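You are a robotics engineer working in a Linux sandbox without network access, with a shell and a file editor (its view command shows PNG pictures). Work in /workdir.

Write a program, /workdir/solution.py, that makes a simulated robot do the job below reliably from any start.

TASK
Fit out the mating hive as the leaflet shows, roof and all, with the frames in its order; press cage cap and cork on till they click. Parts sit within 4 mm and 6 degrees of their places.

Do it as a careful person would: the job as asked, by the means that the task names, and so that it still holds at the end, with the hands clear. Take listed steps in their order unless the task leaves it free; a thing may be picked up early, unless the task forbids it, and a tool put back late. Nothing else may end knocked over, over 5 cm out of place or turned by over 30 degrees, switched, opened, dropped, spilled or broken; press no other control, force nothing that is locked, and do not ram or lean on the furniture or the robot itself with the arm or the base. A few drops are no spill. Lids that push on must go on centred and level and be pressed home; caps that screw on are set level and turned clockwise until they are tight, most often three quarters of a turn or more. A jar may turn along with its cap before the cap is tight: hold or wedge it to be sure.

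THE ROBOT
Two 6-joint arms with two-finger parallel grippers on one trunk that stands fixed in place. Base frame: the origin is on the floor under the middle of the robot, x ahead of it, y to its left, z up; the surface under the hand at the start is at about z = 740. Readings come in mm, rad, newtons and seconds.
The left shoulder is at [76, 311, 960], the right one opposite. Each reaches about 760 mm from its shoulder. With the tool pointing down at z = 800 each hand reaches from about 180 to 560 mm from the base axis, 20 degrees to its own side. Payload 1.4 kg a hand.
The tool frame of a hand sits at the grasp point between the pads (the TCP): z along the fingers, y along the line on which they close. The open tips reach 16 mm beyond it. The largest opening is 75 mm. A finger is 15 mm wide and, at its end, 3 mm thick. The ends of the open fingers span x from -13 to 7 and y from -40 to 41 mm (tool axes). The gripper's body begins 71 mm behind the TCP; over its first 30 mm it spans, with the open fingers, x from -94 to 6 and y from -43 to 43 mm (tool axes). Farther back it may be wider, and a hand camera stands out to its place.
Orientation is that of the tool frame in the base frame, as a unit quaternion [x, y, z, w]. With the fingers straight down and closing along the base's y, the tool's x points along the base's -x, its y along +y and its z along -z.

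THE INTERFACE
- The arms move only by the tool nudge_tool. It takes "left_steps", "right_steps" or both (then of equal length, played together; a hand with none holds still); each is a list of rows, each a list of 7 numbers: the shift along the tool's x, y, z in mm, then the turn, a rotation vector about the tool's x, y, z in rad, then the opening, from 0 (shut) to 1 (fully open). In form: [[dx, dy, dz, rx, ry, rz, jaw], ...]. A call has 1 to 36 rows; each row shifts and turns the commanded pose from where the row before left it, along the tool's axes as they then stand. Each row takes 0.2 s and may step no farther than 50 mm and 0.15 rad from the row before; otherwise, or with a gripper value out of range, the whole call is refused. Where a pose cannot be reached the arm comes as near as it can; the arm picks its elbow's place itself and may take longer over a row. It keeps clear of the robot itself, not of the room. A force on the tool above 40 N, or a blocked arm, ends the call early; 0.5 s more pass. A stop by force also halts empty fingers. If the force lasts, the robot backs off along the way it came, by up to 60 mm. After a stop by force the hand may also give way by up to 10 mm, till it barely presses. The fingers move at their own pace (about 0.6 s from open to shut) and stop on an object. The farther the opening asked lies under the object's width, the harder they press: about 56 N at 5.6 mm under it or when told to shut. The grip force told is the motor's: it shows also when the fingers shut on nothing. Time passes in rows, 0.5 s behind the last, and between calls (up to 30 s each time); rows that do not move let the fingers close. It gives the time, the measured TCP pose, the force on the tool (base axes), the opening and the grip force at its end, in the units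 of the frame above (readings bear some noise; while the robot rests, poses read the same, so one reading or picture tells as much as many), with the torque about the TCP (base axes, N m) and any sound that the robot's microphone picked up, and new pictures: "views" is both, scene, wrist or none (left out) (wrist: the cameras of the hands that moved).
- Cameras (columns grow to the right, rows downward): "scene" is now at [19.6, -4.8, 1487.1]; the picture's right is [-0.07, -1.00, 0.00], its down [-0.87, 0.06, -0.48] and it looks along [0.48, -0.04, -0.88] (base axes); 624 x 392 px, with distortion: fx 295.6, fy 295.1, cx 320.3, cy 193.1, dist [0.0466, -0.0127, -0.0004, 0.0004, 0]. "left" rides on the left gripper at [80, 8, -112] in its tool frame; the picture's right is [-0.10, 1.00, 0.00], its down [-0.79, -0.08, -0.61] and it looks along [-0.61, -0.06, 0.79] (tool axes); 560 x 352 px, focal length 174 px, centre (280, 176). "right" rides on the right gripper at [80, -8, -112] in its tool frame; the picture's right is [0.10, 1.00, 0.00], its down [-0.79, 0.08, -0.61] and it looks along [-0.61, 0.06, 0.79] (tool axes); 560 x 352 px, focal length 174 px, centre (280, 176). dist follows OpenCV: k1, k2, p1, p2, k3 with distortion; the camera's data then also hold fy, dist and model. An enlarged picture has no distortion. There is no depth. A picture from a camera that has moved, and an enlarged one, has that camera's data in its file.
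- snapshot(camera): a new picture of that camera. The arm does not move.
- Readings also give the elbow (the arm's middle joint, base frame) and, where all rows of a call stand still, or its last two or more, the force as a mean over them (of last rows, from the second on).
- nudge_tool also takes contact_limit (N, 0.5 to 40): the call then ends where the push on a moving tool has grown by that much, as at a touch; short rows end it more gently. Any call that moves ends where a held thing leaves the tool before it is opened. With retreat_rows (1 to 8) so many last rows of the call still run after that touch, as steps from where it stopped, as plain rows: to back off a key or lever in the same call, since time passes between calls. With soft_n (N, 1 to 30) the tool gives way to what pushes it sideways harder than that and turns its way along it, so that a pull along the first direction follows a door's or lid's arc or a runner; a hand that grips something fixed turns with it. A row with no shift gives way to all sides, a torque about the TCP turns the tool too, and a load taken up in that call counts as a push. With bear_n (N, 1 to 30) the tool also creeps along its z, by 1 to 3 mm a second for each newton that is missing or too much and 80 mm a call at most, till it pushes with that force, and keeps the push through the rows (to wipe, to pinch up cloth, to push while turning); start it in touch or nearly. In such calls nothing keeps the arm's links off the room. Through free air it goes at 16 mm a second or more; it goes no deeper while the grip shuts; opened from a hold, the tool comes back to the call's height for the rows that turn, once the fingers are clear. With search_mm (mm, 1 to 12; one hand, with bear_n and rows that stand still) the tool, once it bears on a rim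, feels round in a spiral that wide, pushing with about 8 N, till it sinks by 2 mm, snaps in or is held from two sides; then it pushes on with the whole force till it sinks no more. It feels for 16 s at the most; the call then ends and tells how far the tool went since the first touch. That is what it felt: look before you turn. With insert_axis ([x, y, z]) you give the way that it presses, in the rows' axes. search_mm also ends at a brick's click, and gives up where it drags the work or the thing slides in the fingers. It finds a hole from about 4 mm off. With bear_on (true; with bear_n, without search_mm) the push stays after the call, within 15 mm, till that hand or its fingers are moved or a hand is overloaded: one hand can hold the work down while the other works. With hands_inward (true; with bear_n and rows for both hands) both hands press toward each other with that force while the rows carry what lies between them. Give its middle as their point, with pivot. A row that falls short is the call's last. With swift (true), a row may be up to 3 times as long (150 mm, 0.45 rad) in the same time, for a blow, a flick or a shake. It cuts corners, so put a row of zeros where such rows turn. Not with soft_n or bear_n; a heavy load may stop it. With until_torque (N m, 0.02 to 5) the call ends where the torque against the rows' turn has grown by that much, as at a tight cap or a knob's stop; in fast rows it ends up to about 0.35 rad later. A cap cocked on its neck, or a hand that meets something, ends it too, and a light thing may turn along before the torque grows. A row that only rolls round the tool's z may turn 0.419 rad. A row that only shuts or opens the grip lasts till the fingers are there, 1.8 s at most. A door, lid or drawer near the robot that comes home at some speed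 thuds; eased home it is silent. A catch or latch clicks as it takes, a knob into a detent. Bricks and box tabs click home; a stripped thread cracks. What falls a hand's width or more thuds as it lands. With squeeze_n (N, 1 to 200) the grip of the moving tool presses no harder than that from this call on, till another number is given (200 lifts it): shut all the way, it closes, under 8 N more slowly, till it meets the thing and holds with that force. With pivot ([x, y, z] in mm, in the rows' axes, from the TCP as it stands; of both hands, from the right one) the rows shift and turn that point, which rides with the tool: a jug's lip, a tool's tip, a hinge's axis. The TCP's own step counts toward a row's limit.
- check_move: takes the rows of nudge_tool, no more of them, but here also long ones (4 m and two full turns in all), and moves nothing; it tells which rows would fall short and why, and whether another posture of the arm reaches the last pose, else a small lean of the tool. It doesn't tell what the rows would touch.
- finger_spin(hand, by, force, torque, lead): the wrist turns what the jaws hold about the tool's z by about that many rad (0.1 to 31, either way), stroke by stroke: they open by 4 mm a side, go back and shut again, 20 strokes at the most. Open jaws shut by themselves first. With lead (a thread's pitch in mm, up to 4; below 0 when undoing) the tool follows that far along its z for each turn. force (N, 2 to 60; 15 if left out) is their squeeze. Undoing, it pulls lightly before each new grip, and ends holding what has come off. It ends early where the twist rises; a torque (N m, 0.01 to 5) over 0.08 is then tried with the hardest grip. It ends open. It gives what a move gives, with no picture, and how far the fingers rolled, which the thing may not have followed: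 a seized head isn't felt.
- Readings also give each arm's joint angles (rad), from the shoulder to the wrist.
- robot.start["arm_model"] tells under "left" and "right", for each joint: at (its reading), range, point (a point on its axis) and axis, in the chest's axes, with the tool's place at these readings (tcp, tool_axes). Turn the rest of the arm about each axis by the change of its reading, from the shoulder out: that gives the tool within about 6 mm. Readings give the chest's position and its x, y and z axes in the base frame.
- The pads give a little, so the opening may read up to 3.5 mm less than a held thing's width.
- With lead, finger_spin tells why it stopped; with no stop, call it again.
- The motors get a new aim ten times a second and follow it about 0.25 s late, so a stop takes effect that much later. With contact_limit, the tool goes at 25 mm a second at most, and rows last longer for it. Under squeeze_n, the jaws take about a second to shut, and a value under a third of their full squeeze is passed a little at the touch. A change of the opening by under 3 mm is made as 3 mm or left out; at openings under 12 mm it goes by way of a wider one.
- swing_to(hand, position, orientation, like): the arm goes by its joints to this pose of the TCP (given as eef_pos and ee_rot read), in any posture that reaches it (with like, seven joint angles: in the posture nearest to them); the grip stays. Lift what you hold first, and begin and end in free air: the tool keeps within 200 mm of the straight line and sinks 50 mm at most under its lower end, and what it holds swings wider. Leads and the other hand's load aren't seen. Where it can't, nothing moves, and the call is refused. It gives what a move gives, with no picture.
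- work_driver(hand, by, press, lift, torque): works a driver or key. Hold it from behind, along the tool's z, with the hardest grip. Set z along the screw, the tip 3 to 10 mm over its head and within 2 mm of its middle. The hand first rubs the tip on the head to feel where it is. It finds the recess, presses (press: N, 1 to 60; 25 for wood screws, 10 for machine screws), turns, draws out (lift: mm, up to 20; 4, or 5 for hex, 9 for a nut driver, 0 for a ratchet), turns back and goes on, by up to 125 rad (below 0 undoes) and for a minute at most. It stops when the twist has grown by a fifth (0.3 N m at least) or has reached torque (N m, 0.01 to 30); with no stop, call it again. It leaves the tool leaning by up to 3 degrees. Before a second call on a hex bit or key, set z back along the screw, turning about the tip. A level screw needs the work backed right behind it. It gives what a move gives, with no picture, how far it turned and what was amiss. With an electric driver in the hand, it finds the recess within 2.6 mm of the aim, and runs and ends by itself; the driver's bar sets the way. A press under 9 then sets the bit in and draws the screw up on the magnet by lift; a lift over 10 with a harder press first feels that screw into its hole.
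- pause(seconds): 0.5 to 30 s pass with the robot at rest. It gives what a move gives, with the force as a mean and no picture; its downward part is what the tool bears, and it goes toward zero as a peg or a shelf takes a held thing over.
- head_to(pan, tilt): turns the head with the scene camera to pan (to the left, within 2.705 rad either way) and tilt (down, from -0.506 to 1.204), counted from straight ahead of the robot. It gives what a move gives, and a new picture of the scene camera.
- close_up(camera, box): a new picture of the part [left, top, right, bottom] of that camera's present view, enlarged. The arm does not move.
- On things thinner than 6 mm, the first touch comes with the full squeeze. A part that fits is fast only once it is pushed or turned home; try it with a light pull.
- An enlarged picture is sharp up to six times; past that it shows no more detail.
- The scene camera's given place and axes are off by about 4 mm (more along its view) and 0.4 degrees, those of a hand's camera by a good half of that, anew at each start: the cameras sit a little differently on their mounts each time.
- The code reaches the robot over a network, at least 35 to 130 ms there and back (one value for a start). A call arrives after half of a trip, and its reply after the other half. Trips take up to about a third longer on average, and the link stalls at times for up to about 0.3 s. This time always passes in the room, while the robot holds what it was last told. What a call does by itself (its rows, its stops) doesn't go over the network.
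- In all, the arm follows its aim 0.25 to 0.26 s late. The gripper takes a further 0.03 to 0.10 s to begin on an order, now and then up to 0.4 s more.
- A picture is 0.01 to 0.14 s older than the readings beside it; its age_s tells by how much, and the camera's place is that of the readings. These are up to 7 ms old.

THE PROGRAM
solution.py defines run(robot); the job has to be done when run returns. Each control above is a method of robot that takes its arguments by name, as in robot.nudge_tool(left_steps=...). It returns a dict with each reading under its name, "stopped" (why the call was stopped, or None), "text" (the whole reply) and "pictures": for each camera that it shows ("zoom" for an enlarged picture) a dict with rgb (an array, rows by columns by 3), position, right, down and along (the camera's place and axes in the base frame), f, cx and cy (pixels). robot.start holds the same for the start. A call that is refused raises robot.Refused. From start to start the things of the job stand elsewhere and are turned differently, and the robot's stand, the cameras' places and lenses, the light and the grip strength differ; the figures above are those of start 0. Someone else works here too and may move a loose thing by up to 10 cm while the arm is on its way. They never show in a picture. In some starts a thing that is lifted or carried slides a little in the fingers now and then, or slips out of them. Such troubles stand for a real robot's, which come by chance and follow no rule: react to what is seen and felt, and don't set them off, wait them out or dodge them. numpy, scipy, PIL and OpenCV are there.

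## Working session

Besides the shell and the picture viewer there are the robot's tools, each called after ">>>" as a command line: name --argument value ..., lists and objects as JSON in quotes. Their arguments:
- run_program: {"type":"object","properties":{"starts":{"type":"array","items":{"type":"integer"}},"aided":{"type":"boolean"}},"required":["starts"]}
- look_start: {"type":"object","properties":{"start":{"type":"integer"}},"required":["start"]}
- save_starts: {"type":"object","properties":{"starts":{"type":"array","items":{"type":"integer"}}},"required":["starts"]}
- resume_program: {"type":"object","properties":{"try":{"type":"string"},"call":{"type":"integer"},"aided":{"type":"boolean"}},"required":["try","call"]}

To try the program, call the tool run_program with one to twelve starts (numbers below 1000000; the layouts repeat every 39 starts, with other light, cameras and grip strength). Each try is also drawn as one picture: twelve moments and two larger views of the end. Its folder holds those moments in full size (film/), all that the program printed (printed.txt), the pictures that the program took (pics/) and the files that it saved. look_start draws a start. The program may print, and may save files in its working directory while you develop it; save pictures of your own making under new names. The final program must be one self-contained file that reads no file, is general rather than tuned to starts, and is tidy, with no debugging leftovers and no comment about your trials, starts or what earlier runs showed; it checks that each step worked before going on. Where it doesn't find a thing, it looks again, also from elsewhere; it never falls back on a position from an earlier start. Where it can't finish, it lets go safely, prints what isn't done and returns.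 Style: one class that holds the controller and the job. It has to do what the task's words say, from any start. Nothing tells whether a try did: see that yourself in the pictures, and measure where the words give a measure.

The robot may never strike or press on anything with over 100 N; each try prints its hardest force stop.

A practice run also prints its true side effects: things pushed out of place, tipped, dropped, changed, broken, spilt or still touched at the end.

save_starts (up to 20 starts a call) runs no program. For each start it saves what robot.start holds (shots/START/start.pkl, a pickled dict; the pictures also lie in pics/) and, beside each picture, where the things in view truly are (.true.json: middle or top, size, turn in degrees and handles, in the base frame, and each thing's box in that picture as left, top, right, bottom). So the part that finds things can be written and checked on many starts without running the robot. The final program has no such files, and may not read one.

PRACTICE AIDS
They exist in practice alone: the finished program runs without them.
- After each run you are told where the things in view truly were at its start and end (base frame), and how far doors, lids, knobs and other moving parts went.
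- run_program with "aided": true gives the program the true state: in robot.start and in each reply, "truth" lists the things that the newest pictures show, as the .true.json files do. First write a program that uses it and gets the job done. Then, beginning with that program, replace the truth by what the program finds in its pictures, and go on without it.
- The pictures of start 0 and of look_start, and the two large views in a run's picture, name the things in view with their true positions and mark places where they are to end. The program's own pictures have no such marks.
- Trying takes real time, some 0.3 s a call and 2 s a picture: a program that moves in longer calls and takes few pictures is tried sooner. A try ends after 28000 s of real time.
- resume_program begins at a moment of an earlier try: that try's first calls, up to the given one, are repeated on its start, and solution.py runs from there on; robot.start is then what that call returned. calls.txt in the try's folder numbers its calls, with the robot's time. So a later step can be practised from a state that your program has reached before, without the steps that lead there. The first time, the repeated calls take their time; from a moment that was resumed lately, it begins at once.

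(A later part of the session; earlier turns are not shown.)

```bash
cd /workdir && cat src/60_plan.py src/62_slide.py
```

```text
# ---------------------------------------------------------------- clearances

ROBOT = body("robot", pose())


def gaps(balls, bodies, far=40.0):
    """Distance from each ball to the nearest body, up to a limit."""
    flat = balls.reshape(-1, 4)
    least, bottoms = np.full(len(flat), far), flat[:, 2] - flat[:, 3] - far
    for thing in bodies:
        form = thing.shape
        near = np.flatnonzero(bottoms < carry(thing.at, form.hull)[:, 2].max())
        local = (flat[near, :3] - thing.at[:3, 3]) @ thing.at[:3, :3]
        close = (np.abs(local - form.middle) - form.half).max(1) - flat[near, 3] < least[near]
        near, offsets = near[close], np.abs(local[close, None] - form.middles)
        offsets[:, form.round, 0] = np.hypot(offsets[:, form.round, 0], offsets[:, form.round, 1])
        offsets[:, form.round, 1] = 0
        outside = offsets - form.halves
        distance = np.linalg.norm(outside.clip(0), axis=-1) + outside.max(-1).clip(max=0)
        least[near] = np.minimum(least[near], distance.min(1) - flat[near, 3])
    return least.reshape(balls.shape[:-1])


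def over_table(balls):
    return (balls[..., 2] - balls[..., 3] - TABLE).min(-1)


def off_robot(balls):
    """How far the balls stay from where the robot's guard against itself begins."""
    return gaps(np.concatenate([balls[..., :3], balls[..., 3:].clip(20)], -1), [ROBOT]).min(-1)


@cache
def filling(kind):
    """Balls that fill a thing's outline."""
    form = SHAPES[kind]
    counts = np.ceil(2 * form.half / np.clip(form.half.max() / 3.5, 12, 30)).astype(int)
    cell = form.half / counts
    middles = np.array(list(product(*[np.linspace(-h, h, n) for h, n in zip(form.half - cell, counts)]))) + form.middle
    balls = np.c_[middles, np.full(len(middles), 0.8 * np.linalg.norm(cell))]
    return balls[gaps(balls, [body(kind, pose())]) < 0]


# ---------------------------------------------------------------- grasps

def all_round(middle, width, cost):
    return [(middle, np.array([np.cos(a), np.sin(a), 0]), width, cost) for a in np.arange(6) * np.pi / 6]


# Where the fingers may pinch a thing: the middle, the line of closing, the width, and how poor a hold it is.
FRAME_PINCHES = [((0, 0, 87), X, 19, 0), ((0, 22, 87), X, 19, 1.5), ((0, 67, 89), Z, 10, 5), ((0, 54, 50), X, 19, 6)]
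PINCHES = {
    "box": ([((x, 0, 120), X, 14.4, 0) for x in (-111.8, 111.8)]
            + [((x, y, 110), Y, 14.5, 1) for x in (-80, -10, 75) for y in (-72.7, 72.7)]),
    "guard": ([((0, -17, 47), X, 8, 0), ((0, -21, 52), X, 8, 0.5)]
              + [((side * x, -2, z), Y, 4, 0.5) for x, z in ((22, 46), (31, 38), (32, 48)) for side in (1, -1)]),
    "landing board": [((0, -30, 19), X, 14, 0), ((0, -30, 19), Y, 14, 0.3)],
    "foundation frame": FRAME_PINCHES, "brood frame": FRAME_PINCHES, "honey frame": FRAME_PINCHES,
    "feeder": [((0, 0, 84), X, 46, 0), ((21.25, 0, 82), X, 3.5, 0.5), ((21.25, -20, 82), X, 3.5, 1.5),
               ((21.25, 20, 82), X, 3.5, 1.5), ((0, 66, 89), Z, 10, 4)],
    "float": all_round((0, 0, 78), 11.4, 0) + all_round((0, 0, 40), 11.4, 1),
    "crown board": [((x, 0, 18), Y, 11, abs(x) / 20) for x in (-25, 0, 25)],
    "cage": ([((0, 0, 62), X, 18, 0), ((0, 13, 62), X, 18, 1), ((0, 0, 62), Y, 40, 0.5), ((0, 10, 40), X, 12, 1),
              ((0, 0, 30), Y, 34, 1)] + all_round((0, 0, 69), 11.4, 1)),
    "cap": [((0, 0, 8), X, 19, 0), ((0, 0, 6), Z, 12, 1)],
    "cork": [((0, 0, 18), X, 35.6, 0), ((0, 0, 12), Z, 24, 1)],
    "roof": [((0, 0, 57), Y, 17, 0), ((14, 0, 57), Y, 17, 2)]}
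PAD = np.array([(x, 0, z, 0) for x in np.arange(-5, 6, 2) for z in np.arange(-5, 16, 2)], float)
SPARE_OPENINGS = np.array([9, 15, 26])
BACKING = pose(np.outer([0, 14, 32, 55], -Z))
HANDS = list(SIDE)


@cache
def grasps_of(kind):
    """Tool poses in a thing's own axes that pinch it well; those that its symmetry makes alike share a row."""
    options = []
    for middle, axis, width, cost in PINCHES[kind]:
        for angle, flip, shallow in product(np.arange(30) * 12 * DEG, (1, -1), (1, 6, 10, 13)):
            along = carry(spin(axis, angle), X if axis[2] else Z)
            options.append((frame_of(middle - shallow * along, flip * axis, along), width, cost))
    tools, widths, costs = (np.array(column) for column in zip(*options))
    itself = [body(kind, pose())]
    own = gaps(carry_balls(tools[:, None] @ BACKING, hand_balls("left", widths[:, None] + 8)), itself, 4.0).min((1, 2))
    pads = PAD + np.multiply.outer(widths[:, None] / 2 - 1.2, [0, 1, 0, 0])
    area = 4 * (gaps(carry_balls(tools, pads), itself, 1.0) < 0).sum(1)
    keep = (own > 2) & (area >= 36)
    tools = likenesses(kind) @ tools[keep, None]
    return Record(tools=tools.reshape(-1, 4, 4), alike=tools.shape[1], widths=np.repeat(widths[keep], tools.shape[1]),
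                  costs=np.repeat(costs[keep] + (4 - own[keep]) / 2 + 130 / area[keep], tools.shape[1]))


def strain(room):
    """The cost of coming close to a joint's limit."""
    return np.where(room > 0.05, 2 * ((0.3 - room).clip(0) / 0.2) ** 2, np.inf)


def crowding(margin):
    """The cost of coming close to another thing."""
    return np.where(margin > 1, ((8 - margin).clip(0) / 4) ** 2, np.inf)


def rough_costs(grasps, ways):
    """For each way (poses of a thing, from its rest outward), hand and grasp: a cost that heeds only reach and table."""
    costs, heights = np.full((len(ways), 2, len(grasps.tools)), np.inf), {}
    for row, way in zip(costs, ways):
        level = way[0, 2].round(3).tobytes()
        if level not in heights:
            heights[level] = over_table(carry_balls(way[0] @ grasps.tools, hand_balls("left", grasps.widths + 9)))
        above = np.flatnonzero(heights[level] > 0.5)
        for side, hand in enumerate(HANDS):
            some = above[solve(hand, way[0] @ grasps.tools[above])[1] > 0.05]
            tools = np.array([way[0] @ grasps.tools[some] @ BACKING[-1], *(way[[0, -1], None] @ grasps.tools[some])])
            row[side, some] = strain(solve(hand, tools)[1].min(0)) + grasps.costs[some] + 1 + tools[1, :, 2, 2]
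    return costs


def exact_costs(tools, widths, way, hand, obstacles):
    """What nearness to other things adds to the cost of some grasps, and the best opening for each."""
    empty, laden = way[0] @ tools[:, None] @ BACKING, way @ tools[:, None]
    q, room = solve(hand, np.concatenate([empty, laden], 1))
    links = arm_balls(hand, q)[..., 4:, :]

    def hands(poses, spare):
        return carry_balls(poses, hand_balls(hand, widths[:, None] + spare))

    def clearance(balls):
        return gaps(balls, obstacles, 13.0).min((1, 2))

    margins = np.array([np.minimum(clearance(hands(empty, spare)), spare / 2) for spare in SPARE_OPENINGS])
    margin = np.minimum(margins.max(0), np.minimum(clearance(hands(laden, 0)), clearance(links) - 4))
    own = off_robot(np.concatenate([hands(np.concatenate([empty, laden], 1), 9), links], 2)).min(1)
    allowed = (own > 3) & (room.min(1) > 0.05) & (over_table(links).min(1) > 10)
    spare = SPARE_OPENINGS[(margins + 0.02 * SPARE_OPENINGS[:, None]).argmax(0)]
    return np.where(allowed, crowding(margin) + (15 - own).clip(0) / 6, np.inf), widths + spare


def refine(costs, openings, merits, grasps, way, obstacles):
    """Makes the most promising rough costs (by hand and grasp) of a way exact; those then have an opening."""
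    for side, hand in enumerate(HANDS):
        if not openings[side].any():
            some = np.flatnonzero(np.isfinite(costs[side]))
            balls = carry_balls(way[0] @ grasps.tools[some], hand_balls(hand, grasps.widths[some] + 9))
            costs[side, some[(gaps(balls, obstacles, 2.0).min(1) < 1) | (off_robot(balls) < 3)]] = np.inf
    merits = np.where(openings > 0, np.inf, costs + merits)
    sides, best = np.unravel_index(np.argsort(merits, axis=None)[:min(30, np.isfinite(merits).sum())], merits.shape)
    for side in set(sides):
        some = best[sides == side]
        extra, openings[side, some] = exact_costs(grasps.tools[some], grasps.widths[some], way, HANDS[side], obstacles)
        costs[side, some] += extra


def best_hold(grasps, way, obstacles, priors=0.0):
    """The hand and grasp that suit a way best, given what each costs beforehand; None if none will do."""
    costs = rough_costs(grasps, [way])[0] + priors
    openings = np.zeros_like(costs)
    while np.isfinite(costs).any():
        side, index = np.unravel_index(costs.argmin(), costs.shape)
        if openings[side, index]:
            return Record(hand=HANDS[side], tool=grasps.tools[index], width=grasps.widths[index], leave=way, join=way,
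                          openings=[openings[side, index]] * 2, cost=costs[side, index])
        refine(costs, openings, 0, grasps, way, obstacles)
    return None


def choose_moves(grasps, start, goals, stops, obstacles):
    """The best chain of moves that takes a thing from a way to one of the goals, by as few stops as will do.

    Each move tells the hand, the grasp, the ways that it leaves and joins, and the opening at both.
    """
    ways, count = [start, *goals], len(grasps.tools)
    ends = np.arange(1, len(ways))
    costs = rough_costs(grasps, ways).reshape(len(ways), -1, grasps.alike)
    openings = np.zeros_like(costs)

    def best_chain(length):
        layers = [np.array([0])] + [np.arange(ends[-1] + 1, len(ways))] * (length - 1) + [ends]
        least, reached, holding = costs.min(2), [np.zeros(1)], []
        for here, there in zip(layers, layers[1:]):
            holding.append((reached[-1][:, None] + least[here]).min(0))
            reached.append((holding[-1] + least[there]).min(1))
        row, chain = ends[reached[-1].argmin()], []
        for layer, held, before in zip(layers[-2::-1], holding[::-1], reached[-2::-1]):
            hold = (held + least[row]).argmin()
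            chain.insert(0, (layer[(before + least[layer, hold]).argmin()], row, hold))
            row = chain[0][0]
        return reached[-1].min(), chain

    def move(source, target, hold):
        options = [hold * grasps.alike + costs[row, hold].argmin() for row in (source, target)]
        first, second = (grasps.tools[option % count] for option in options)
        return Record(hand=HANDS[options[0] // count], tool=first, width=grasps.widths[options[0] % count],
                      leave=ways[source], join=ways[target] @ second @ inverse(first),
                      openings=[openings[row].ravel()[option] for row, option in zip((source, target), options)],
                      cost=costs[[source, target], hold].min(1).sum())

    for length in (1, 2, 3) if goals else ():
        if length == 2:
            more = stops() if np.isfinite(costs[0]).any() and np.isfinite(costs[1:]).any() else []
            if not more:
                break
            ways += more
            costs = np.r_[costs, rough_costs(grasps, more).reshape(len(more), -1, grasps.alike)]
            openings = np.r_[openings, np.zeros_like(costs[-len(more):])]
        for _ in range(120):
            total, chain = best_chain(length)
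            if np.isinf(total):
                break
            unsure = [(row, other) for *rows, hold in chain for row, other in (rows, rows[::-1])
                      if not openings[row, hold, costs[row, hold].argmin()]]
            if not unsure:
                return [move(*link) for link in chain]
            for row, other in unsure:
                merits = np.repeat(costs[other].min(1), grasps.alike).reshape(2, count)
                refine(costs[row].reshape(2, count), openings[row].reshape(2, count), merits, grasps, ways[row], obstacles)
    return None


def lifting_way(kind, at, obstacles):
    """Poses straight up from a thing's rest till it is clear of what stands around it."""
    heights = np.arange(30, 160, 14)
    clear = gaps(carry_balls(pose(np.outer(heights, Z)) @ at, filling(kind)), obstacles).min(1) > 5
    return pose(np.outer(np.linspace(0, heights[clear.argmax()], 4), Z)) @ at


def free_stops(kind, obstacles, kept_clear, ground):
    """Ways to set a thing down where the table is free; ground holds the lines that bound the table."""
    spots = np.array(list(product(np.arange(230, 700, 20), np.arange(-560, 561, 20), [0])))
    yaws = np.arange(0, 2 * np.pi / len(likenesses(kind)), 30 * DEG)
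    turned = spin(Z, yaws) @ rests_of(kind)[0]
    balls = carry_balls(pose(spots)[:, None] @ turned, filling(kind))
    inside = -(balls[..., :2] @ ground[:, :2].T + ground[:, 2]).max((-1, -2))
    room = np.minimum(gaps(balls, obstacles, 60.0).min(-1), gaps(balls, kept_clear, 60.0).min(-1) + 12)
    reach = np.min([np.abs(np.linalg.norm((spots - shoulder(hand))[:, :2], axis=1) - 400) for hand in HANDS], axis=0)
    merit = np.where((inside > 0) & (room > 15), room - (reach[:, None] - 80).clip(0) / 4, -np.inf)
    stops = []
    while np.isfinite(merit).any() and len(stops) < 120:
        best = merit.max(1).argmax()
        stops += [pose(np.outer([0, 12, 30], Z) + spots[best]) @ at for at in turned[np.isfinite(merit[best])]]
        merit[np.linalg.norm(spots - spots[best], axis=1) < 50] = -np.inf
    return stops


# ---------------------------------------------------------------- paths through free air

def span(hand, first, second):
    """A measure (mm) of the way between two postures."""
    levers = np.array([480, 480, 400, 330, 300, 260])
    return np.linalg.norm((first - second) * levers, axis=-1)


def find_path(hand, start, end, clearance):
    """Postures from start to end whose straight joins keep clear; clearance gives the margin of postures."""
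    def detours(q):
        at = forward(hand, q)
        inward = unit((shoulder(hand) - at[:3, 3]) * [1, 1, 0])
        aside = np.cross(Z, inward)
        moved = [pose(at[:3, 3] + up * Z + back * inward + across * aside, pitch * aside) @ pose(-at[:3, 3]) @ at
                 for up, back, across, pitch in product((0, 35, 80, 130, 190), (-70, 0, 60, 140), (-90, 0, 90), (0, 0.45))]
        postures, room = solve(hand, np.array(moved))
        postures = np.r_[[q], postures[room > 0.06]]
        return postures[np.argsort(span(hand, q, postures))]

    def clear(firsts, seconds, wanted):
        firsts, seconds = np.broadcast_arrays(firsts, seconds)
        shares = np.linspace(0, 1, int(span(hand, firsts, seconds).max() / 18) + 2)[:, None, None]
        postures = firsts + shares * (seconds - firsts)
        needed = np.minimum(*(margin + 0.2 * span(hand, postures, q) - 1.5 for margin, q in zip(at_ends, (start, end))))
        return (clearance(postures) >= needed.clip(max=wanted)).all(0)

    at_ends = clearance(np.array([start, end]))
    for wanted in (28, 14):
        if clear(start[None], end[None], wanted)[0]:
            return np.array([start, end])
        outs, ins = (vias[clear(q[None], vias, wanted)] for q, vias in ((start, detours(start)), (end, detours(end))))
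        lengths = (span(hand, start, outs)[:, None] + span(hand, outs[:, None], ins) + span(hand, ins, end)
                   + 40 * (np.arange(len(outs))[:, None] > 0) + 40 * (np.arange(len(ins)) > 0))
        order = np.argsort(lengths, axis=None)
        order = np.r_[order[:60], order[60::max(1, len(order) // 200)]]
        for batch in np.array_split(order, len(order) // 15 + 1):
            first, second = np.unravel_index(batch, lengths.shape)
            for k in np.flatnonzero(clear(outs[first], ins[second], wanted))[:1] if len(batch) else ():
                return np.array([start, outs[first[k]], ins[second[k]], end])
    return None




# ---------------------------------------------------------------- sliding things over the table

RUBS = {"box": 6.0, "roof": 2.5}  # the force (N) that it takes
PUSHER = np.linspace((0, 0, 11, 4), (-19, 0, -23, 14), 18)  # balls that stand for the shut fingers
STRIDE = 2.5
SHOVABLE = ("guard", "landing board", "roof", "crown board")


def wrench_at(points, forces):
    return np.concatenate(np.broadcast_arrays(forces, np.cross(points, forces)), -1)


def drag_loads(kind, poses, points):
    """The wrench (base axes) that a hand must give at each of some points to slide a thing through poses."""
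    feet = carry(poses, SHAPES[kind].hull)
    rubs = RUBS[kind] * unit(np.gradient(feet, axis=0)) * [1, 1, 0]
    twisting = np.cross(feet - points[:, None], rubs).mean(1) * Z
    return wrench_at(points, rubs.mean(1)) + np.c_[0 * twisting, twisting]


def choose_stroke(kind, route, obstacles):
    """The hold that takes a thing farthest along a route; None if there is none."""
    grasps = grasps_of(kind)
    for count in np.unique(np.ceil(len(route) * np.array([0.1, 0.2, 0.3, 0.4, 0.5, 0.65, 0.8, 1])).astype(int).clip(2))[::-1]:
        way = route[:count]
        hold = best_hold(grasps, way, obstacles, rough_costs(grasps, [way[::-1]])[0])
        if hold:
            return hold
    return None


def shoved(thing, tools, directions, strides):
    """The poses that a thing takes while shut fingers move level from tool poses; NaN once they ride over or under it."""
    form, count = thing.shape, len(tools)
    at, poses, each = np.tile(thing.at, (count, 1, 1)), [], np.arange(count)
    gyration = 0.55 * np.linalg.norm(form.half[:2] if thing.at[2, 2] > 0.9 else form.half)
    for stride in range(1, strides + 1):
        balls = carry(tools, PUSHER[:, :3]) + stride * STRIDE * directions[:, None]
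        local = ((balls - at[:, None, :3, 3]) @ at[:, :3, :3])[:, :, None]
        toward = (local.clip(form.middles - form.halves, form.middles + form.halves) - local).reshape(count, -1, 3)
        depths = np.repeat(PUSHER[:, 3], len(form.pieces)) - np.linalg.norm(toward, axis=-1)
        deepest = np.nan_to_num(depths).argmax(1)
        depth, toward = depths[each, deepest].clip(0), (at[:, :3, :3] @ toward[each, deepest, :, None])[..., 0]
        normal, middle = unit(toward), carry(at, form.middle)
        level = np.hypot(normal[:, 0], normal[:, 1])
        lever = np.cross(Z, balls[each, deepest // len(form.pieces)] + toward - middle) / gyration
        sticking = directions - lever * ((lever * directions).sum(1) / (1 + (lever ** 2).sum(1)))[:, None]
        facing, wanted = (np.arctan2(v[:, 1], v[:, 0]) for v in (normal, sticking))
        angle = facing + wrap(wanted - facing).clip(-0.4, 0.4)
        force = np.c_[np.cos(angle), np.sin(angle), 0 * angle]
        twist = (lever * force).sum(1)
        amount = depth / ((force + lever * twist[:, None]) * normal).sum(1).clip(0.2)
        amount[(depth > 0) & ((level < 0.4) | (normal[:, 2] > 0.25))] = np.nan
        at = pose(middle + amount[:, None] * force, np.outer(np.nan_to_num(amount * twist / gyration), Z)) @ pose(-middle) @ at
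        poses.append(at)
    return np.array(poses)


def choose_shove(thing, grasps, useful, obstacles, dice):
    """A level stroke of the shut fingers that brings a thing nearer to where one of the useful grasps can take it.

    useful tells for each hand which grasps those are. Gives None if no stroke helps.
    """
    side = min((side for side in (0, 1) if useful[side].any()),
               key=lambda side: np.linalg.norm(middle_of(thing) - shoulder(HANDS[side])))
    hand, corners, count = HANDS[side], corners_of(thing), 30000
    some = dice.permutation(np.flatnonzero(useful[side]))[:40]
    fingers = hand_balls(hand, 0)

    def graspable(poses, heeded=()):
        tools = poses[..., None, :, :] @ grasps.tools[some]
        margin = 100 * solve(hand, tools)[1].clip(max=0.3)
        if heeded:
            balls = carry_balls(tools, hand_balls(hand, grasps.widths[some] + 9))
            margin = np.minimum(margin, np.minimum(gaps(balls, heeded).min(-1), off_robot(balls)) + 15)
        return margin.max(-1)

    tips = dice.uniform(corners.min(0) + [-20, -20, 4], corners.max(0) + [20, 20, -5], (count, 3))
    azimuths = np.arctan2(*(tips - shoulder(hand)).T[1::-1]) + dice.uniform(-0.5, 0.5, count)
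    tools = (pose(tips) @ spin(Z, azimuths) @ spin(Y, np.pi - dice.uniform(0, 66 * DEG, count))
             @ spin(Z, dice.uniform(-1.8, 1.8, count)) @ pose(-14.5 * Z))
    tools = tools[(solve(hand, tools)[1] > 0.05) & (np.abs(gaps(carry_balls(tools, PUSHER), [thing]).min(1) - 9) < 3)][:4000]
    balls = carry_balls(tools[:, None] @ BACKING, fingers)
    clear = np.minimum(gaps(balls, [*obstacles, thing], 6.0).min((1, 2)) - 2, over_table(balls[:, 0]))
    tools = np.repeat(tools[clear > 2][:400], 4, axis=0)
    if not len(tools):
        return None
    directions = carry(spin(Z, dice.uniform(0, 2 * np.pi, len(tools))), X)
    outcomes = np.array([shoved(thing, tools @ pose(error), directions, 40)[7::8]
                         for error in ((0, 0, 0), (2.5, 2.5, -4), (-2.5, -2.5, -2))])
    moved = np.abs(outcomes - thing.at).max((-1, -2)).min(0) > 0.05
    lengths, strokes = np.nonzero(moved)
    merits = graspable(outcomes[:, lengths, strokes]).mean(0) - 1.5 * lengths
    room = gaps(carry_balls(thing.at, filling(thing.kind)), obstacles).min().clip(max=5) - 1
    best, start = None, graspable(thing.at, obstacles)
    for merit, length, stroke in sorted(zip(merits, lengths, strokes), reverse=True)[:1500]:
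        if merit < (best.merit if best else start + 2):
            break
        way = pose(np.outer(np.linspace(0, 8 * STRIDE * (length + 1), 6), directions[stroke])) @ tools[stroke]
        poses, balls = outcomes[:, :length + 1, stroke], carry_balls(np.r_[way, way[-1] @ BACKING], fingers)
        if (solve(hand, way)[1].min() > 0.04 and min(gaps(balls, obstacles, 6.0).min(), off_robot(balls).min()) > 5
                and gaps(carry_balls(poses, filling(thing.kind)), obstacles).min() > room):
            merit = graspable(poses[:, -1], obstacles).mean() - 1.5 * length
            if merit > (best.merit if best else start + 2):
                best = Record(hand=hand, way=way, end=poses[0, -1], merit=merit)
    return best


# ---------------------------------------------------------------- where the box should stand

CLEARING = {"roof": 40, "crown board": 25, "guard": 12, "landing board": 8, "cage": 7, "feeder": 6, "float": 5, "cap": 4, "cork": 4}


def turned_about(thing):
    """Ways of a thing as it lies, were it turned all round at a handy place."""
    level = pose(middle_of(thing) * [-1, -1, 0]) @ thing.at
    return pose((400, 300, 0), np.outer(np.arange(12) * 30 * DEG, Z))[:, None] @ np.array([level, level])


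def needs_of(things):
    """For each part still to be fitted: its way in the box's axes, the grasps that suit it, and what it costs to get them."""
    needs, fitted = [], {"box": body("box", pose())}
    for part in STEPS:
        thing, way, grasps = things.get(part.name), fitted[part.base].at @ part.way, grasps_of(part.kind)
        if thing and not thing.base:
            farther = np.linalg.norm([middle_of(thing) - shoulder(hand) for hand in HANDS], axis=1)
            handover = np.where(farther > farther.min(), np.inf if np.linalg.norm(thing.shape.half) > 120 else 14, 0)
            pickable = np.isfinite(rough_costs(grasps, turned_about(body(part.kind, rests_of(part.kind)[0])))).any((0, 1))
            costs = np.minimum(rough_costs(grasps, [pose(upward(0, 30)) @ thing.at])[0],
                               np.where(pickable, handover[:, None] + 8 + grasps.costs, np.inf))
            costs = np.repeat(costs.reshape(2, -1, grasps.alike).min(2), grasps.alike, axis=1)
            some = np.flatnonzero(np.isfinite(costs).any(0))
            margins = gaps(carry_balls(way[0] @ grasps.tools[some], hand_balls("left", grasps.widths[some] + 9)),
                           fitted.values()).min(1)
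            costs[:, some] += crowding(margins)
            some = np.random.default_rng(0).permutation(some[margins > 1])[:200]
            needs.append(Record(way=way, priors=costs[:, some], fitted=list(fitted.values()), grasps=Record(
                tools=grasps.tools[some], widths=grasps.widths[some], costs=grasps.costs[some])))
        fitted[part.name] = body(part.kind, fitted[part.base].at @ part.seat)
    return needs


def floor_gaps(kind, poses, thing):
    """How far a thing stands from the floor that another one would cover in some poses."""
    middle, half = SHAPES[kind].middle[:2], SHAPES[kind].half[:2]
    balls = carry_balls(thing.at, filling(thing.kind))
    balls = balls[balls[:, 2] < TABLE + 150]
    outside = np.abs(carry(inverse(poses), balls[:, :3])[..., :2] - middle) - half
    return (np.linalg.norm(outside.clip(0), axis=-1) + outside.max(-1).clip(max=0) - balls[:, 3]).min(-1)


def smoothed(route):
    """A route with its corners rounded off."""
    fine = np.concatenate([route[:1]] + [between(a, b, np.array([0.5, 1])) for a, b in zip(route, route[1:])])
    return np.array([fine[0], *[between(a, b, 0.5) for a, b in zip(fine, fine[2:])], fine[-1]])


def choose_stand(things, ground):
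    """A route for the box to where its parts can be fitted best, and the things in its way; None if there is none."""
    box = things["box"]
    others = [thing for thing in things.values() if thing is not box and not thing.base]
    offsets = np.stack(np.meshgrid(np.arange(-9, 5), np.arange(-6, 7), np.arange(30), indexing="ij"), -1)
    numbers = np.arange(offsets[..., 0].size).reshape(offsets.shape[:3])
    offsets, start = offsets.reshape(-1, 3), numbers[9, 6, 0]
    poses = pose(box.at[:3, 3] + offsets * [20, 20, 0], np.outer(heading(box.at) + 12 * DEG * offsets[:, 2], Z))
    apart = np.array([floor_gaps("box", poses, thing) for thing in others])
    blocked = apart < np.minimum(apart[:, [start]] - 1, 7)
    prices = np.array([CLEARING.get(thing.kind, 1000) for thing in others])
    feet = carry(poses, box.shape.hull)
    off_table = ((feet[..., :2] @ ground[:, :2].T + ground[:, 2]).max((1, 2)) > 15) | (feet[..., 0].min(1) < 225)
    links = []
    for shift in product((-1, 0, 1), repeat=3):
        ends = np.roll(numbers, shift, (0, 1, 2)).ravel()
        lengths = 0.01 + 0.3 * np.linalg.norm(shift) + prices @ (blocked[:, ends] & ~blocked) + 1000 * off_table[ends]
        links.append(np.c_[lengths, numbers.ravel(), ends][np.abs(offsets[ends] - offsets)[:, :2].max(1) < 2])
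    lengths, *pairs = np.concatenate(links).T
    totals, before = dijkstra(csr_matrix((lengths, np.array(pairs, int))), indices=start, return_predecessors=True)
    totals += 4 * (totals > 0) + prices @ np.array([floor_gaps("apron", poses, thing) < 0 for thing in others])
    nodes, needs = np.flatnonzero((totals < 100) & (offsets.sum(1) % 2 == 0)), needs_of(things)

    def rough(need, nodes):
        return (rough_costs(need.grasps, poses[nodes, None] @ need.way) + need.priors).min((1, 2), initial=np.inf)

    for need in needs:
        totals[nodes] += rough(need, nodes)
        nodes = nodes[totals[nodes] < totals[nodes].min(initial=np.inf) + 40]
    lasting, best, least = [thing for thing in others if CLEARING.get(thing.kind, 1000) > 20], None, np.inf
    for node in sorted(nodes, key=totals.__getitem__)[:60]:
        for need in needs:
            if totals[node] < least and need.way[0, 2, 3] < 60 and need.way[0, 1, 3] < -60:
                hive = [body(thing.kind, poses[node] @ thing.at) for thing in need.fitted]
                hold = best_hold(need.grasps, poses[node] @ need.way, lasting + hive, need.priors)
                totals[node] += hold.cost - rough(need, [node])[0] if hold else np.inf
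        if totals[node] < least:
            best, least = node, totals[node]
    if best is None:
        return None
    route = [best]
    while route[0] != start:
        route.insert(0, before[route[0]])
    return Record(route=poses[route], blockers=[thing for thing, hit in zip(others, blocked[:, route].any(1)) if hit], cost=least)
```

```bash
cd /workdir && cat src/68_control.py src/70_robot.py src/72_look.py
```

```text
# ---------------------------------------------------------------- steering a soft arm
# An arm's error has 18 parts: each joint's fixed offset and passing drift, then its camera's shift and turn.

SLACK = np.array([0.25, 1.1, 0.9, 1.1, 0.8, 0.85]) * DEG  # how far friction holds each joint behind its aim
JUMP = np.array([0.1, 0.17, 0.2, 0.27, 0.13, 0.12]) * DEG  # how unevenly each joint slips
STIFFNESS = np.array([80e3, 80e3, 80e3, 10e3, 10e3, 10e3])  # N mm a rad
DRIFT = 0.25 * DEG
ERROR_SPREADS = np.r_[np.array([1.0, 1.8, 2.0, 2.2, 2.0, 2.2]) * DEG, np.full(6, DRIFT), 2, 2, 2, np.full(3, 0.3 * DEG)]
JOINT_CHOICES = np.array(list(product((0, 1), repeat=6)), float)


def joints_of(reply, hand):
    q, side = reply[hand + "_joint angles"], SIDE[hand]
    return np.array([-side * q[0], q[1], q[3], q[4], side * (q[5] - np.pi / 2), -side * q[6]])


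def new_arm(hand, start):
    q = joints_of(start, hand)
    usual = solve(hand, pose((400, 150 * SIDE[hand], 820), (0, np.pi, 0)))[0]
    tip = np.c_[point_rates(hand, usual, forward(hand, usual)[:3, 3])[:3], np.zeros((3, 12))]
    return Record(hand=hand, q=q, aim=q, slack=SLACK.copy(), sag=np.zeros(6), jaw=FULL_OPENING, opening=FULL_OPENING,
                  mount=inverse(forward(hand, q)) @ camera_pose(start["pictures"][hand]), error=np.zeros(18),
                  doubt=np.linalg.inv(np.diag(ERROR_SPREADS ** -2.0) + tip.T @ tip / 7 ** 2), table=TABLE_TONE,
                  lens=view_of(start["pictures"][hand], pose()), held=None, grip=None, first_grip=None, parked=False)


def offsets_of(arm):
    return arm.error[:6] + arm.error[6:12]


def tool_of(arm):
    return forward(arm.hand, arm.q + offsets_of(arm))


def eye_of(arm):
    return tool_of(arm) @ arm.mount @ pose(arm.error[12:15], arm.error[15:])


def note_posture(arm, q):
    """Takes new joint readings; the drift of a joint that has moved is no longer known."""
    kept = np.r_[np.ones(6), np.exp(-np.abs(q - arm.q) / 0.15), np.ones(6)]
    arm.q, arm.error = q, arm.error * kept
    arm.doubt = arm.doubt * np.outer(kept, kept) + np.diag((1 - kept ** 2) * DRIFT ** 2 + (0.015 * ERROR_SPREADS) ** 2)


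def eye_play(arm):
    """The twists by which a hand's camera may be off, and the arm's error that goes with each."""
    joints = joint_twists(arm.hand, arm.q + offsets_of(arm))
    rates = np.c_[joints, joints, freedoms(eye_of(arm), np.ones(6))]
    twists = np.linalg.cholesky(rates @ arm.doubt @ rates.T)
    return twists, np.linalg.solve(twists, rates @ arm.doubt).T


def point_rates(hand, q, point):
    """How each joint shifts a point that rides on the tool, and how it turns the tool."""
    twists = joint_twists(hand, q)
    return np.r_[twists[:3] + np.cross(twists[3:].T, point).T, twists[3:]]


def within_limits(aims):
    return np.clip(aims, np.maximum(JOINT_LOW + 0.012, [-9, -9, ELBOW_CRANK + 0.1, -9, -9, -9]), JOINT_HIGH - 0.012)


def rows_through(poses, jaw):
    """Rows for nudge_tool that lead through poses."""
    rows = []
    for start, end in zip(poses, poses[1:]):
        count = int(max(np.linalg.norm(end[:3, 3] - start[:3, 3]) / 48, np.linalg.norm(turn_of(inverse(start) @ end)) / 0.145))
        marks = between(start, end, np.linspace(0, 1, count + 2))
        steps = inverse(marks[:-1]) @ marks[1:]
        rows += np.c_[steps[:, :3, 3], turn_of(steps), np.full(count + 1, jaw / FULL_OPENING)].tolist()
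    return rows


def paced(hand, path, speed):
    """A posture for each row along a path, at a speed in mm a row, easing in and out."""
    lengths = np.r_[0, np.cumsum(span(hand, path[:-1], path[1:]) + 1e-6)]
    tools = forward(hand, path)
    travel = max(np.linalg.norm(np.diff(tools[:, :3, 3], axis=0), axis=1).sum(), 0.6 * lengths[-1])
    count = int(travel / speed) + 2
    strides = np.minimum(np.arange(count) + 0.8, np.arange(count)[::-1] + 0.5).clip(max=2.5)
    marks = np.cumsum(strides) / strides.sum() * lengths[-1]
    return np.array([np.interp(marks, lengths, angles) for angles in path.T]).T


def aims_for(arm, path):
    """Aims that run ahead of a path by as much as friction holds the joints back; and how each joint ends."""
    reached, senses = arm.q, [np.zeros(6)]
    for q in path:
        moved = np.abs(q - reached) > 0.0014
        senses.append(np.where(moved, np.sign(q - reached), senses[-1]))
        reached = np.where(moved, q, reached)
    senses = np.array(senses[1:] + senses[-1:])
    leads = np.where(senses == 0, 0.6 * (arm.aim - arm.q - arm.sag), senses * arm.slack)
    leads[0] *= 0.75
    return np.r_[[arm.q], path] + arm.sag + leads, senses[-1]


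def give(hand, q, wrench):
    """How far the aim must lie beyond a posture for the tool to exert a wrench."""
    return wrench @ joint_twists(hand, q) / STIFFNESS


def no_loads(tools):
    return np.zeros((len(tools), 6))


def clicked(heard):
    return "snap" in heard or "click" in heard


def correction(arm, goal, point, weights):
    """The weighted miss of a point on the tool, and an aim that mends it with the joints that suit best."""
    at = tool_of(arm)
    miss = weights @ np.r_[carry(goal, point) - carry(at, point), turn_of(goal @ inverse(at))]
    rates = weights @ point_rates(arm.hand, arm.q + offsets_of(arm), carry(at, point))
    chosen = rates * JOINT_CHOICES[:, None]
    turns = np.linalg.solve(np.swapaxes(chosen, 1, 2) @ chosen + 60 * np.eye(6), (miss @ chosen)[..., None])[..., 0]
    left = ((miss - turns @ rates.T) ** 2).sum(1) + 0.5 * JOINT_CHOICES @ ((rates * JUMP) ** 2).sum(0)
    turn, lead = turns[1 + left[1:].argmin()], arm.aim - arm.q - arm.sag
    sense = np.sign(turn)
    lead = np.where(sense == 0, 0.6 * lead, np.where(lead * sense > 0.6 * arm.slack, lead, 0.7 * sense * arm.slack))
    return np.linalg.norm(miss), arm.q + turn + arm.sag + lead


def miss_weights(axis, along, radius):
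    """Weights for a miss: less along an axis than across it, and a turn counts by how far it moves a radius."""
    weights = np.diag([1.0, 1, 1, radius, radius, radius])
    weights[:3, :3] -= (1 - along) * np.outer(axis, axis)
    return weights


# ---------------------------------------------------------------- the controller and the job

PARKING = {hand: pose((130, 560 * side, 1000), (0, np.pi, 0)) for hand, side in SIDE.items()}


class HiveFitter:
    """Keeps track of the arms and of the things on the table, and fits out the hive.

    A move that goes wrong raises RuntimeError; the job then frees its hands, looks again and plans anew.
    """

    def __init__(self, robot):
        self.robot = robot
        self.arms = {hand: new_arm(hand, robot.start) for hand in HANDS}
        self.head = None
        self.things = {}
        self.ground = None
        self.clicked = set()
        self.heard = ""
        self.dice = np.random.default_rng(0)

    def obstacles(self, *but):
        return [thing for thing in self.things.values() if not any(thing is other for other in but)]

    def riders(self, base):
        """A thing and all that has been fitted on it."""
        return [base] + [rider for thing in self.things.values() if thing.base == base.name for rider in self.riders(thing)]

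    def shift(self, thing, at):
        change = at @ inverse(thing.at)
        for rider in self.riders(thing):
            rider.at = change @ rider.at

    # ------------------------------------------------------------ moving

    def order(self, control, **arguments):
        """Calls one of the robot's controls and takes in the readings."""
        try:
            reply = getattr(self.robot, control)(**arguments)
        except self.robot.Refused as refusal:
            raise RuntimeError(f"{control} was refused: {refusal}") from refusal
        for hand, arm in self.arms.items():
            if hand + "_opening" in reply:
                note_posture(arm, joints_of(reply, hand))
                arm.opening = reply[hand + "_opening"]
                if arm.held:
                    arm.held.at = tool_of(arm) @ arm.grip
        self.heard += "".join(line for line in reply.get("text", "").splitlines() if line.startswith("heard"))
        return reply

    def swing(self, arm, aim):
        at = forward(arm.hand, aim)
        self.order("swing_to", hand=arm.hand, position=at[:3, 3].tolist(),
                   orientation=Rotation.from_matrix(at[:3, :3]).as_quat().tolist())
        arm.aim = aim

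    def relax(self, arm):
        """Sets an arm's aim to where it is, so that it presses on nothing."""
        self.swing(arm, within_limits(arm.q + arm.sag))

    def nudge(self, arm, aims, **options):
        aims = within_limits(aims)
        rows = rows_through(forward(arm.hand, np.r_[[arm.aim], aims]), arm.jaw)
        arm.aim, arm.parked = aims[-1], False
        for first in range(0, len(rows), 36):
            reply = self.order("nudge_tool", **{arm.hand + "_steps": rows[first:first + 36]}, **options)
            if reply["stopped"]:
                self.relax(arm)
                raise RuntimeError(f"the {arm.hand} arm was {reply['stopped']}")

    def drive(self, arm, path, speed, loads=None):
        """Leads an arm along postures. loads gives the wrenches for tool poses in touch; in free air it learns its lag."""
        start = arm.q
        path = paced(arm.hand, np.r_[[start], path - offsets_of(arm)], speed)
        aims, senses = aims_for(arm, path)
        if loads:
            path = np.r_[[start], path] + offsets_of(arm)
            aims += [give(arm.hand, q, wrench) for q, wrench in zip(path, loads(forward(arm.hand, path)))]
        self.nudge(arm, aims)
        if not loads:
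            lag = (arm.aim - arm.q - arm.sag - senses * arm.slack) * (senses * (arm.q - start) > 0.03)
            arm.slack = (arm.slack + 0.1 * senses * lag).clip(0.5 * SLACK, 2 * SLACK)
            arm.sag = arm.sag + (0.5 if arm.held else 0.1) * lag

    def glide(self, arm, poses, speed=12, loads=None):
        """Leads the tool in straight lines through poses."""
        corners = [tool_of(arm), *poses]
        line = np.concatenate([between(a, b, np.linspace(0, 1, 7)[1:]) for a, b in zip(corners, corners[1:])])
        path, room = solve(arm.hand, line)
        if room.min() < -0.04:
            raise RuntimeError(f"the {arm.hand} arm doesn't reach")
        self.drive(arm, path, speed, loads)

    def settle(self, arm, goal, point, weights, within, tries=5):
        """Corrects the arm till a point on the tool is where the goal would put it."""
        for _ in range(tries):
            miss, aim = correction(arm, goal, point, weights)
            if miss < within:
                return
            self.nudge(arm, [(arm.aim + aim) / 2, aim])

    def travel(self, arm, goal, opening=None):
        """Takes the tool through free air to a pose, the other arm out of its way."""
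        if goal is not PARKING[arm.hand]:
            self.park(self.arms[OTHER[arm.hand]])
        arm.jaw = arm.jaw if opening is None else min(opening, FULL_OPENING)
        own, obstacles = hand_balls(arm.hand, max(arm.opening, arm.jaw)), self.obstacles(arm.held)
        if arm.held:
            own = np.r_[own, carry_balls(arm.grip, filling(arm.held.kind))]

        def clearance(postures):
            balls = np.concatenate([carry_balls(forward(arm.hand, postures), own),
                                    arm_balls(arm.hand, postures)[..., 3:, :]], -2)
            sides = (780 - np.abs(balls[..., 1]) - balls[..., 3]).min(-1)
            return np.min([gaps(balls, obstacles).min(-1), over_table(balls), off_robot(balls) + 12, sides], axis=0)

        end, room = solve(arm.hand, goal)
        path = find_path(arm.hand, arm.q + offsets_of(arm), end, clearance) if room > -0.02 else None
        if path is None:
            raise RuntimeError(f"the {arm.hand} arm finds no way")
        self.drive(arm, np.concatenate([np.linspace(a, b, 6)[1:] for a, b in zip(path, path[1:])]), 26 if arm.held else 34)

    def park(self, arm):
        if not arm.parked:
            self.travel(arm, PARKING[arm.hand])
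            arm.parked = True

    def set_jaws(self, arm, opening):
        arm.jaw = min(opening, FULL_OPENING)
        self.nudge(arm, [arm.aim] * 2)

    # ------------------------------------------------------------ looking

    def blind_balls(self):
        return np.concatenate([np.r_[carry_balls(tool_of(arm), hand_balls(hand, arm.opening)) + [0, 0, 0, 2],
                                     arm_balls(hand, arm.q + offsets_of(arm)) + [0, 0, 0, 12]]
                               for hand, arm in self.arms.items()])

    def hand_view(self, arm, focus=None):
        """A picture from a hand, enlarged around some points if they are given."""
        arm.lens.at = eye_of(arm)
        if focus is None:
            picture = self.order("snapshot", camera=arm.hand)["pictures"][arm.hand]
        else:
            picture = self.order("close_up", camera=arm.hand, box=box_around(arm.lens, focus, 1.5, 3.2))["pictures"]["zoom"]
        view = view_of(picture, eye_of(arm), self.blind_balls())
        view.table = arm.table = balance(view, arm.table)
        view.play, view.errors = eye_play(arm)
        return view

    def head_view(self, focus):
        """A picture from the head, enlarged around some points."""
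        picture = self.order("close_up", camera="scene", box=box_around(self.head, focus, 2, 6))["pictures"]["zoom"]
        view = view_of(picture, self.head.at, self.blind_balls())
        view.table = balance(view, self.head.table)
        view.play = freedoms(view.at, [1.5, 1.5, 1.5, 0.12 * DEG, 0.12 * DEG, 0.12 * DEG])
        return view

    def match(self, views, carrier=None, unsure=None, loose=None, width=1):
        """Fits the views' cameras and the things in them to each other; the first view is the carrier's.

        An unsure thing may have slid, a loose one may also be tilted or raised; width widens all that.
        What the views don't bear out stays as it was known.
        """
        def distance(thing):
            least = np.inf
            for view in views:
                pixels, depth = project(view, np.r_[corners_of(thing), [middle_of(thing)]])
                least = min(least, depth[(depth > 20) & ((pixels > 0) & (pixels < view.size)).all(1)].min(initial=np.inf) / view.f)
            return least

        held = carrier and carrier.held
        chief = [thing for thing in (held, unsure, loose) if thing]
        others = sorted((thing for thing in self.obstacles(*chief) if thing.kind != "leaflet"), key=distance)
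        wanted = chief + [thing for thing in others[:8] if distance(thing) < 2.5]
        play = [([view] + [held] * bool(held and view is views[0]), view.play) for view in views]
        for thing in wanted:
            radius = np.linalg.norm(thing.shape.half)
            if thing is held:
                play.append(([thing], width * freedoms(tool_of(carrier), [2.5, 1.2, 2.5, 1.5 * DEG, 4 * DEG, 1.5 * DEG])))
            elif thing is loose:
                play.append(([thing], width * freedoms(pose(middle_of(thing)), [2.5, 2.5, 2.5] + [min(2.5 / radius, 0.06)] * 3)))
            else:
                spread = 3 * width if thing is unsure else 0.4 if thing.base else 0.8
                play.append((self.riders(thing), on_table(thing, spread, spread / radius)[1]))
        before = [thing.at for thing in wanted]
        result = fit(views, list(self.things.values()), wanted, play)
        for thing, at in zip(wanted, before):
            if support(result, thing) < 0.2 and not thing.base:
                self.shift(thing, at)
        return result

    def best_match(self, views, trials, judge):
        """Tries ways to match views, each from what was known, till one is well borne out; keeps the best."""
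        members = [*views, *self.things.values()]
        known, best = [member.at for member in members], None
        for prepare in trials:
            for member, at in zip(members, known):
                member.at = at
            result = prepare()
            result.merit, result.poses = judge(result), [member.at for member in members]
            best = result if not best or result.merit > best.merit + 0.03 else best
            if best.merit > WELL_BORNE:
                break
        for member, at in zip(members, best.poses):
            member.at = at
        return best

    def look(self, arm, focus=None, unsure=None, loose=None, guesses=(), with_head=False):
        """Takes a picture from a hand and learns from it where the hand, its load and the things around are.

        guesses are other poses that the unsure or loose thing may have. Gives the fit.
        """
        views, chief = [self.hand_view(arm, focus)], unsure or loose
        if with_head:
            views.append(self.head_view(np.concatenate([corners_of(thing) for thing in (arm.held, chief) if thing])))

        def trial(width, at=None):
            if at is not None:
                self.shift(chief, at)
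            if arm.held:
                arm.held.at = tool_of(arm) @ arm.first_grip
            return self.match(views, arm, unsure, loose, width)

        def judge(result):
            return np.mean([support(result, thing) for thing in (arm.held, chief) if thing] or [support(result)])

        trials = [partial(trial, 1), *[partial(trial, 1, at) for at in guesses], partial(trial, 3)]
        result = self.best_match(views, trials, judge)
        if support(result) > 0.2:
            errors = views[0].errors
            arm.error = arm.error + errors @ result.amounts[:6]
            arm.doubt = arm.doubt - 0.9 * errors @ (np.eye(6) - result.covariance[:6, :6]) @ errors.T
        if arm.held:
            if support(result, arm.held) > 0.25:
                arm.grip = inverse(tool_of(arm)) @ arm.held.at
            if mismatch(arm.held.kind, arm.grip, arm.first_grip) > 8:
                arm.first_grip = arm.grip
            arm.held.at = tool_of(arm) @ arm.grip
        result.views = views
        return result

    def sight(self, arm, thing, **options):
        """Looks at a thing that the hand is about to work on; it may have been moved meanwhile."""
        before = thing.at
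        result = self.look(arm, unsure=thing, **options)
        if support(result, thing) < WELL_BORNE and not thing.base:
            self.refind(thing, result.views, 125)
        if mismatch(thing.kind, thing.at, before) > 22:
            raise RuntimeError(f"the {thing.name} isn't where it was")

    def refind(self, thing, views, reach):
        """Searches views for a thing that has slid from its known place; gives how well its pose is then borne out."""
        others, centre = self.obstacles(*self.riders(thing)), pose(middle_of(thing) * [1, 1, 0])
        rest = spin(Z, -heading(thing.at)) @ inverse(centre) @ thing.at
        known = credit(proof(views, others + [thing], thing))
        found = search(views, others, thing.kind, [rest], centre[:2, 3], (reach, reach))
        if found and credit(found.proof) > max(known + 0.08, 0.3):
            turns = found.at @ likenesses(thing.kind)
            self.shift(thing, turns[np.linalg.norm(turn_of(turns @ inverse(thing.at)), axis=1).argmin()])
            return credit(found.proof)
        return known
```

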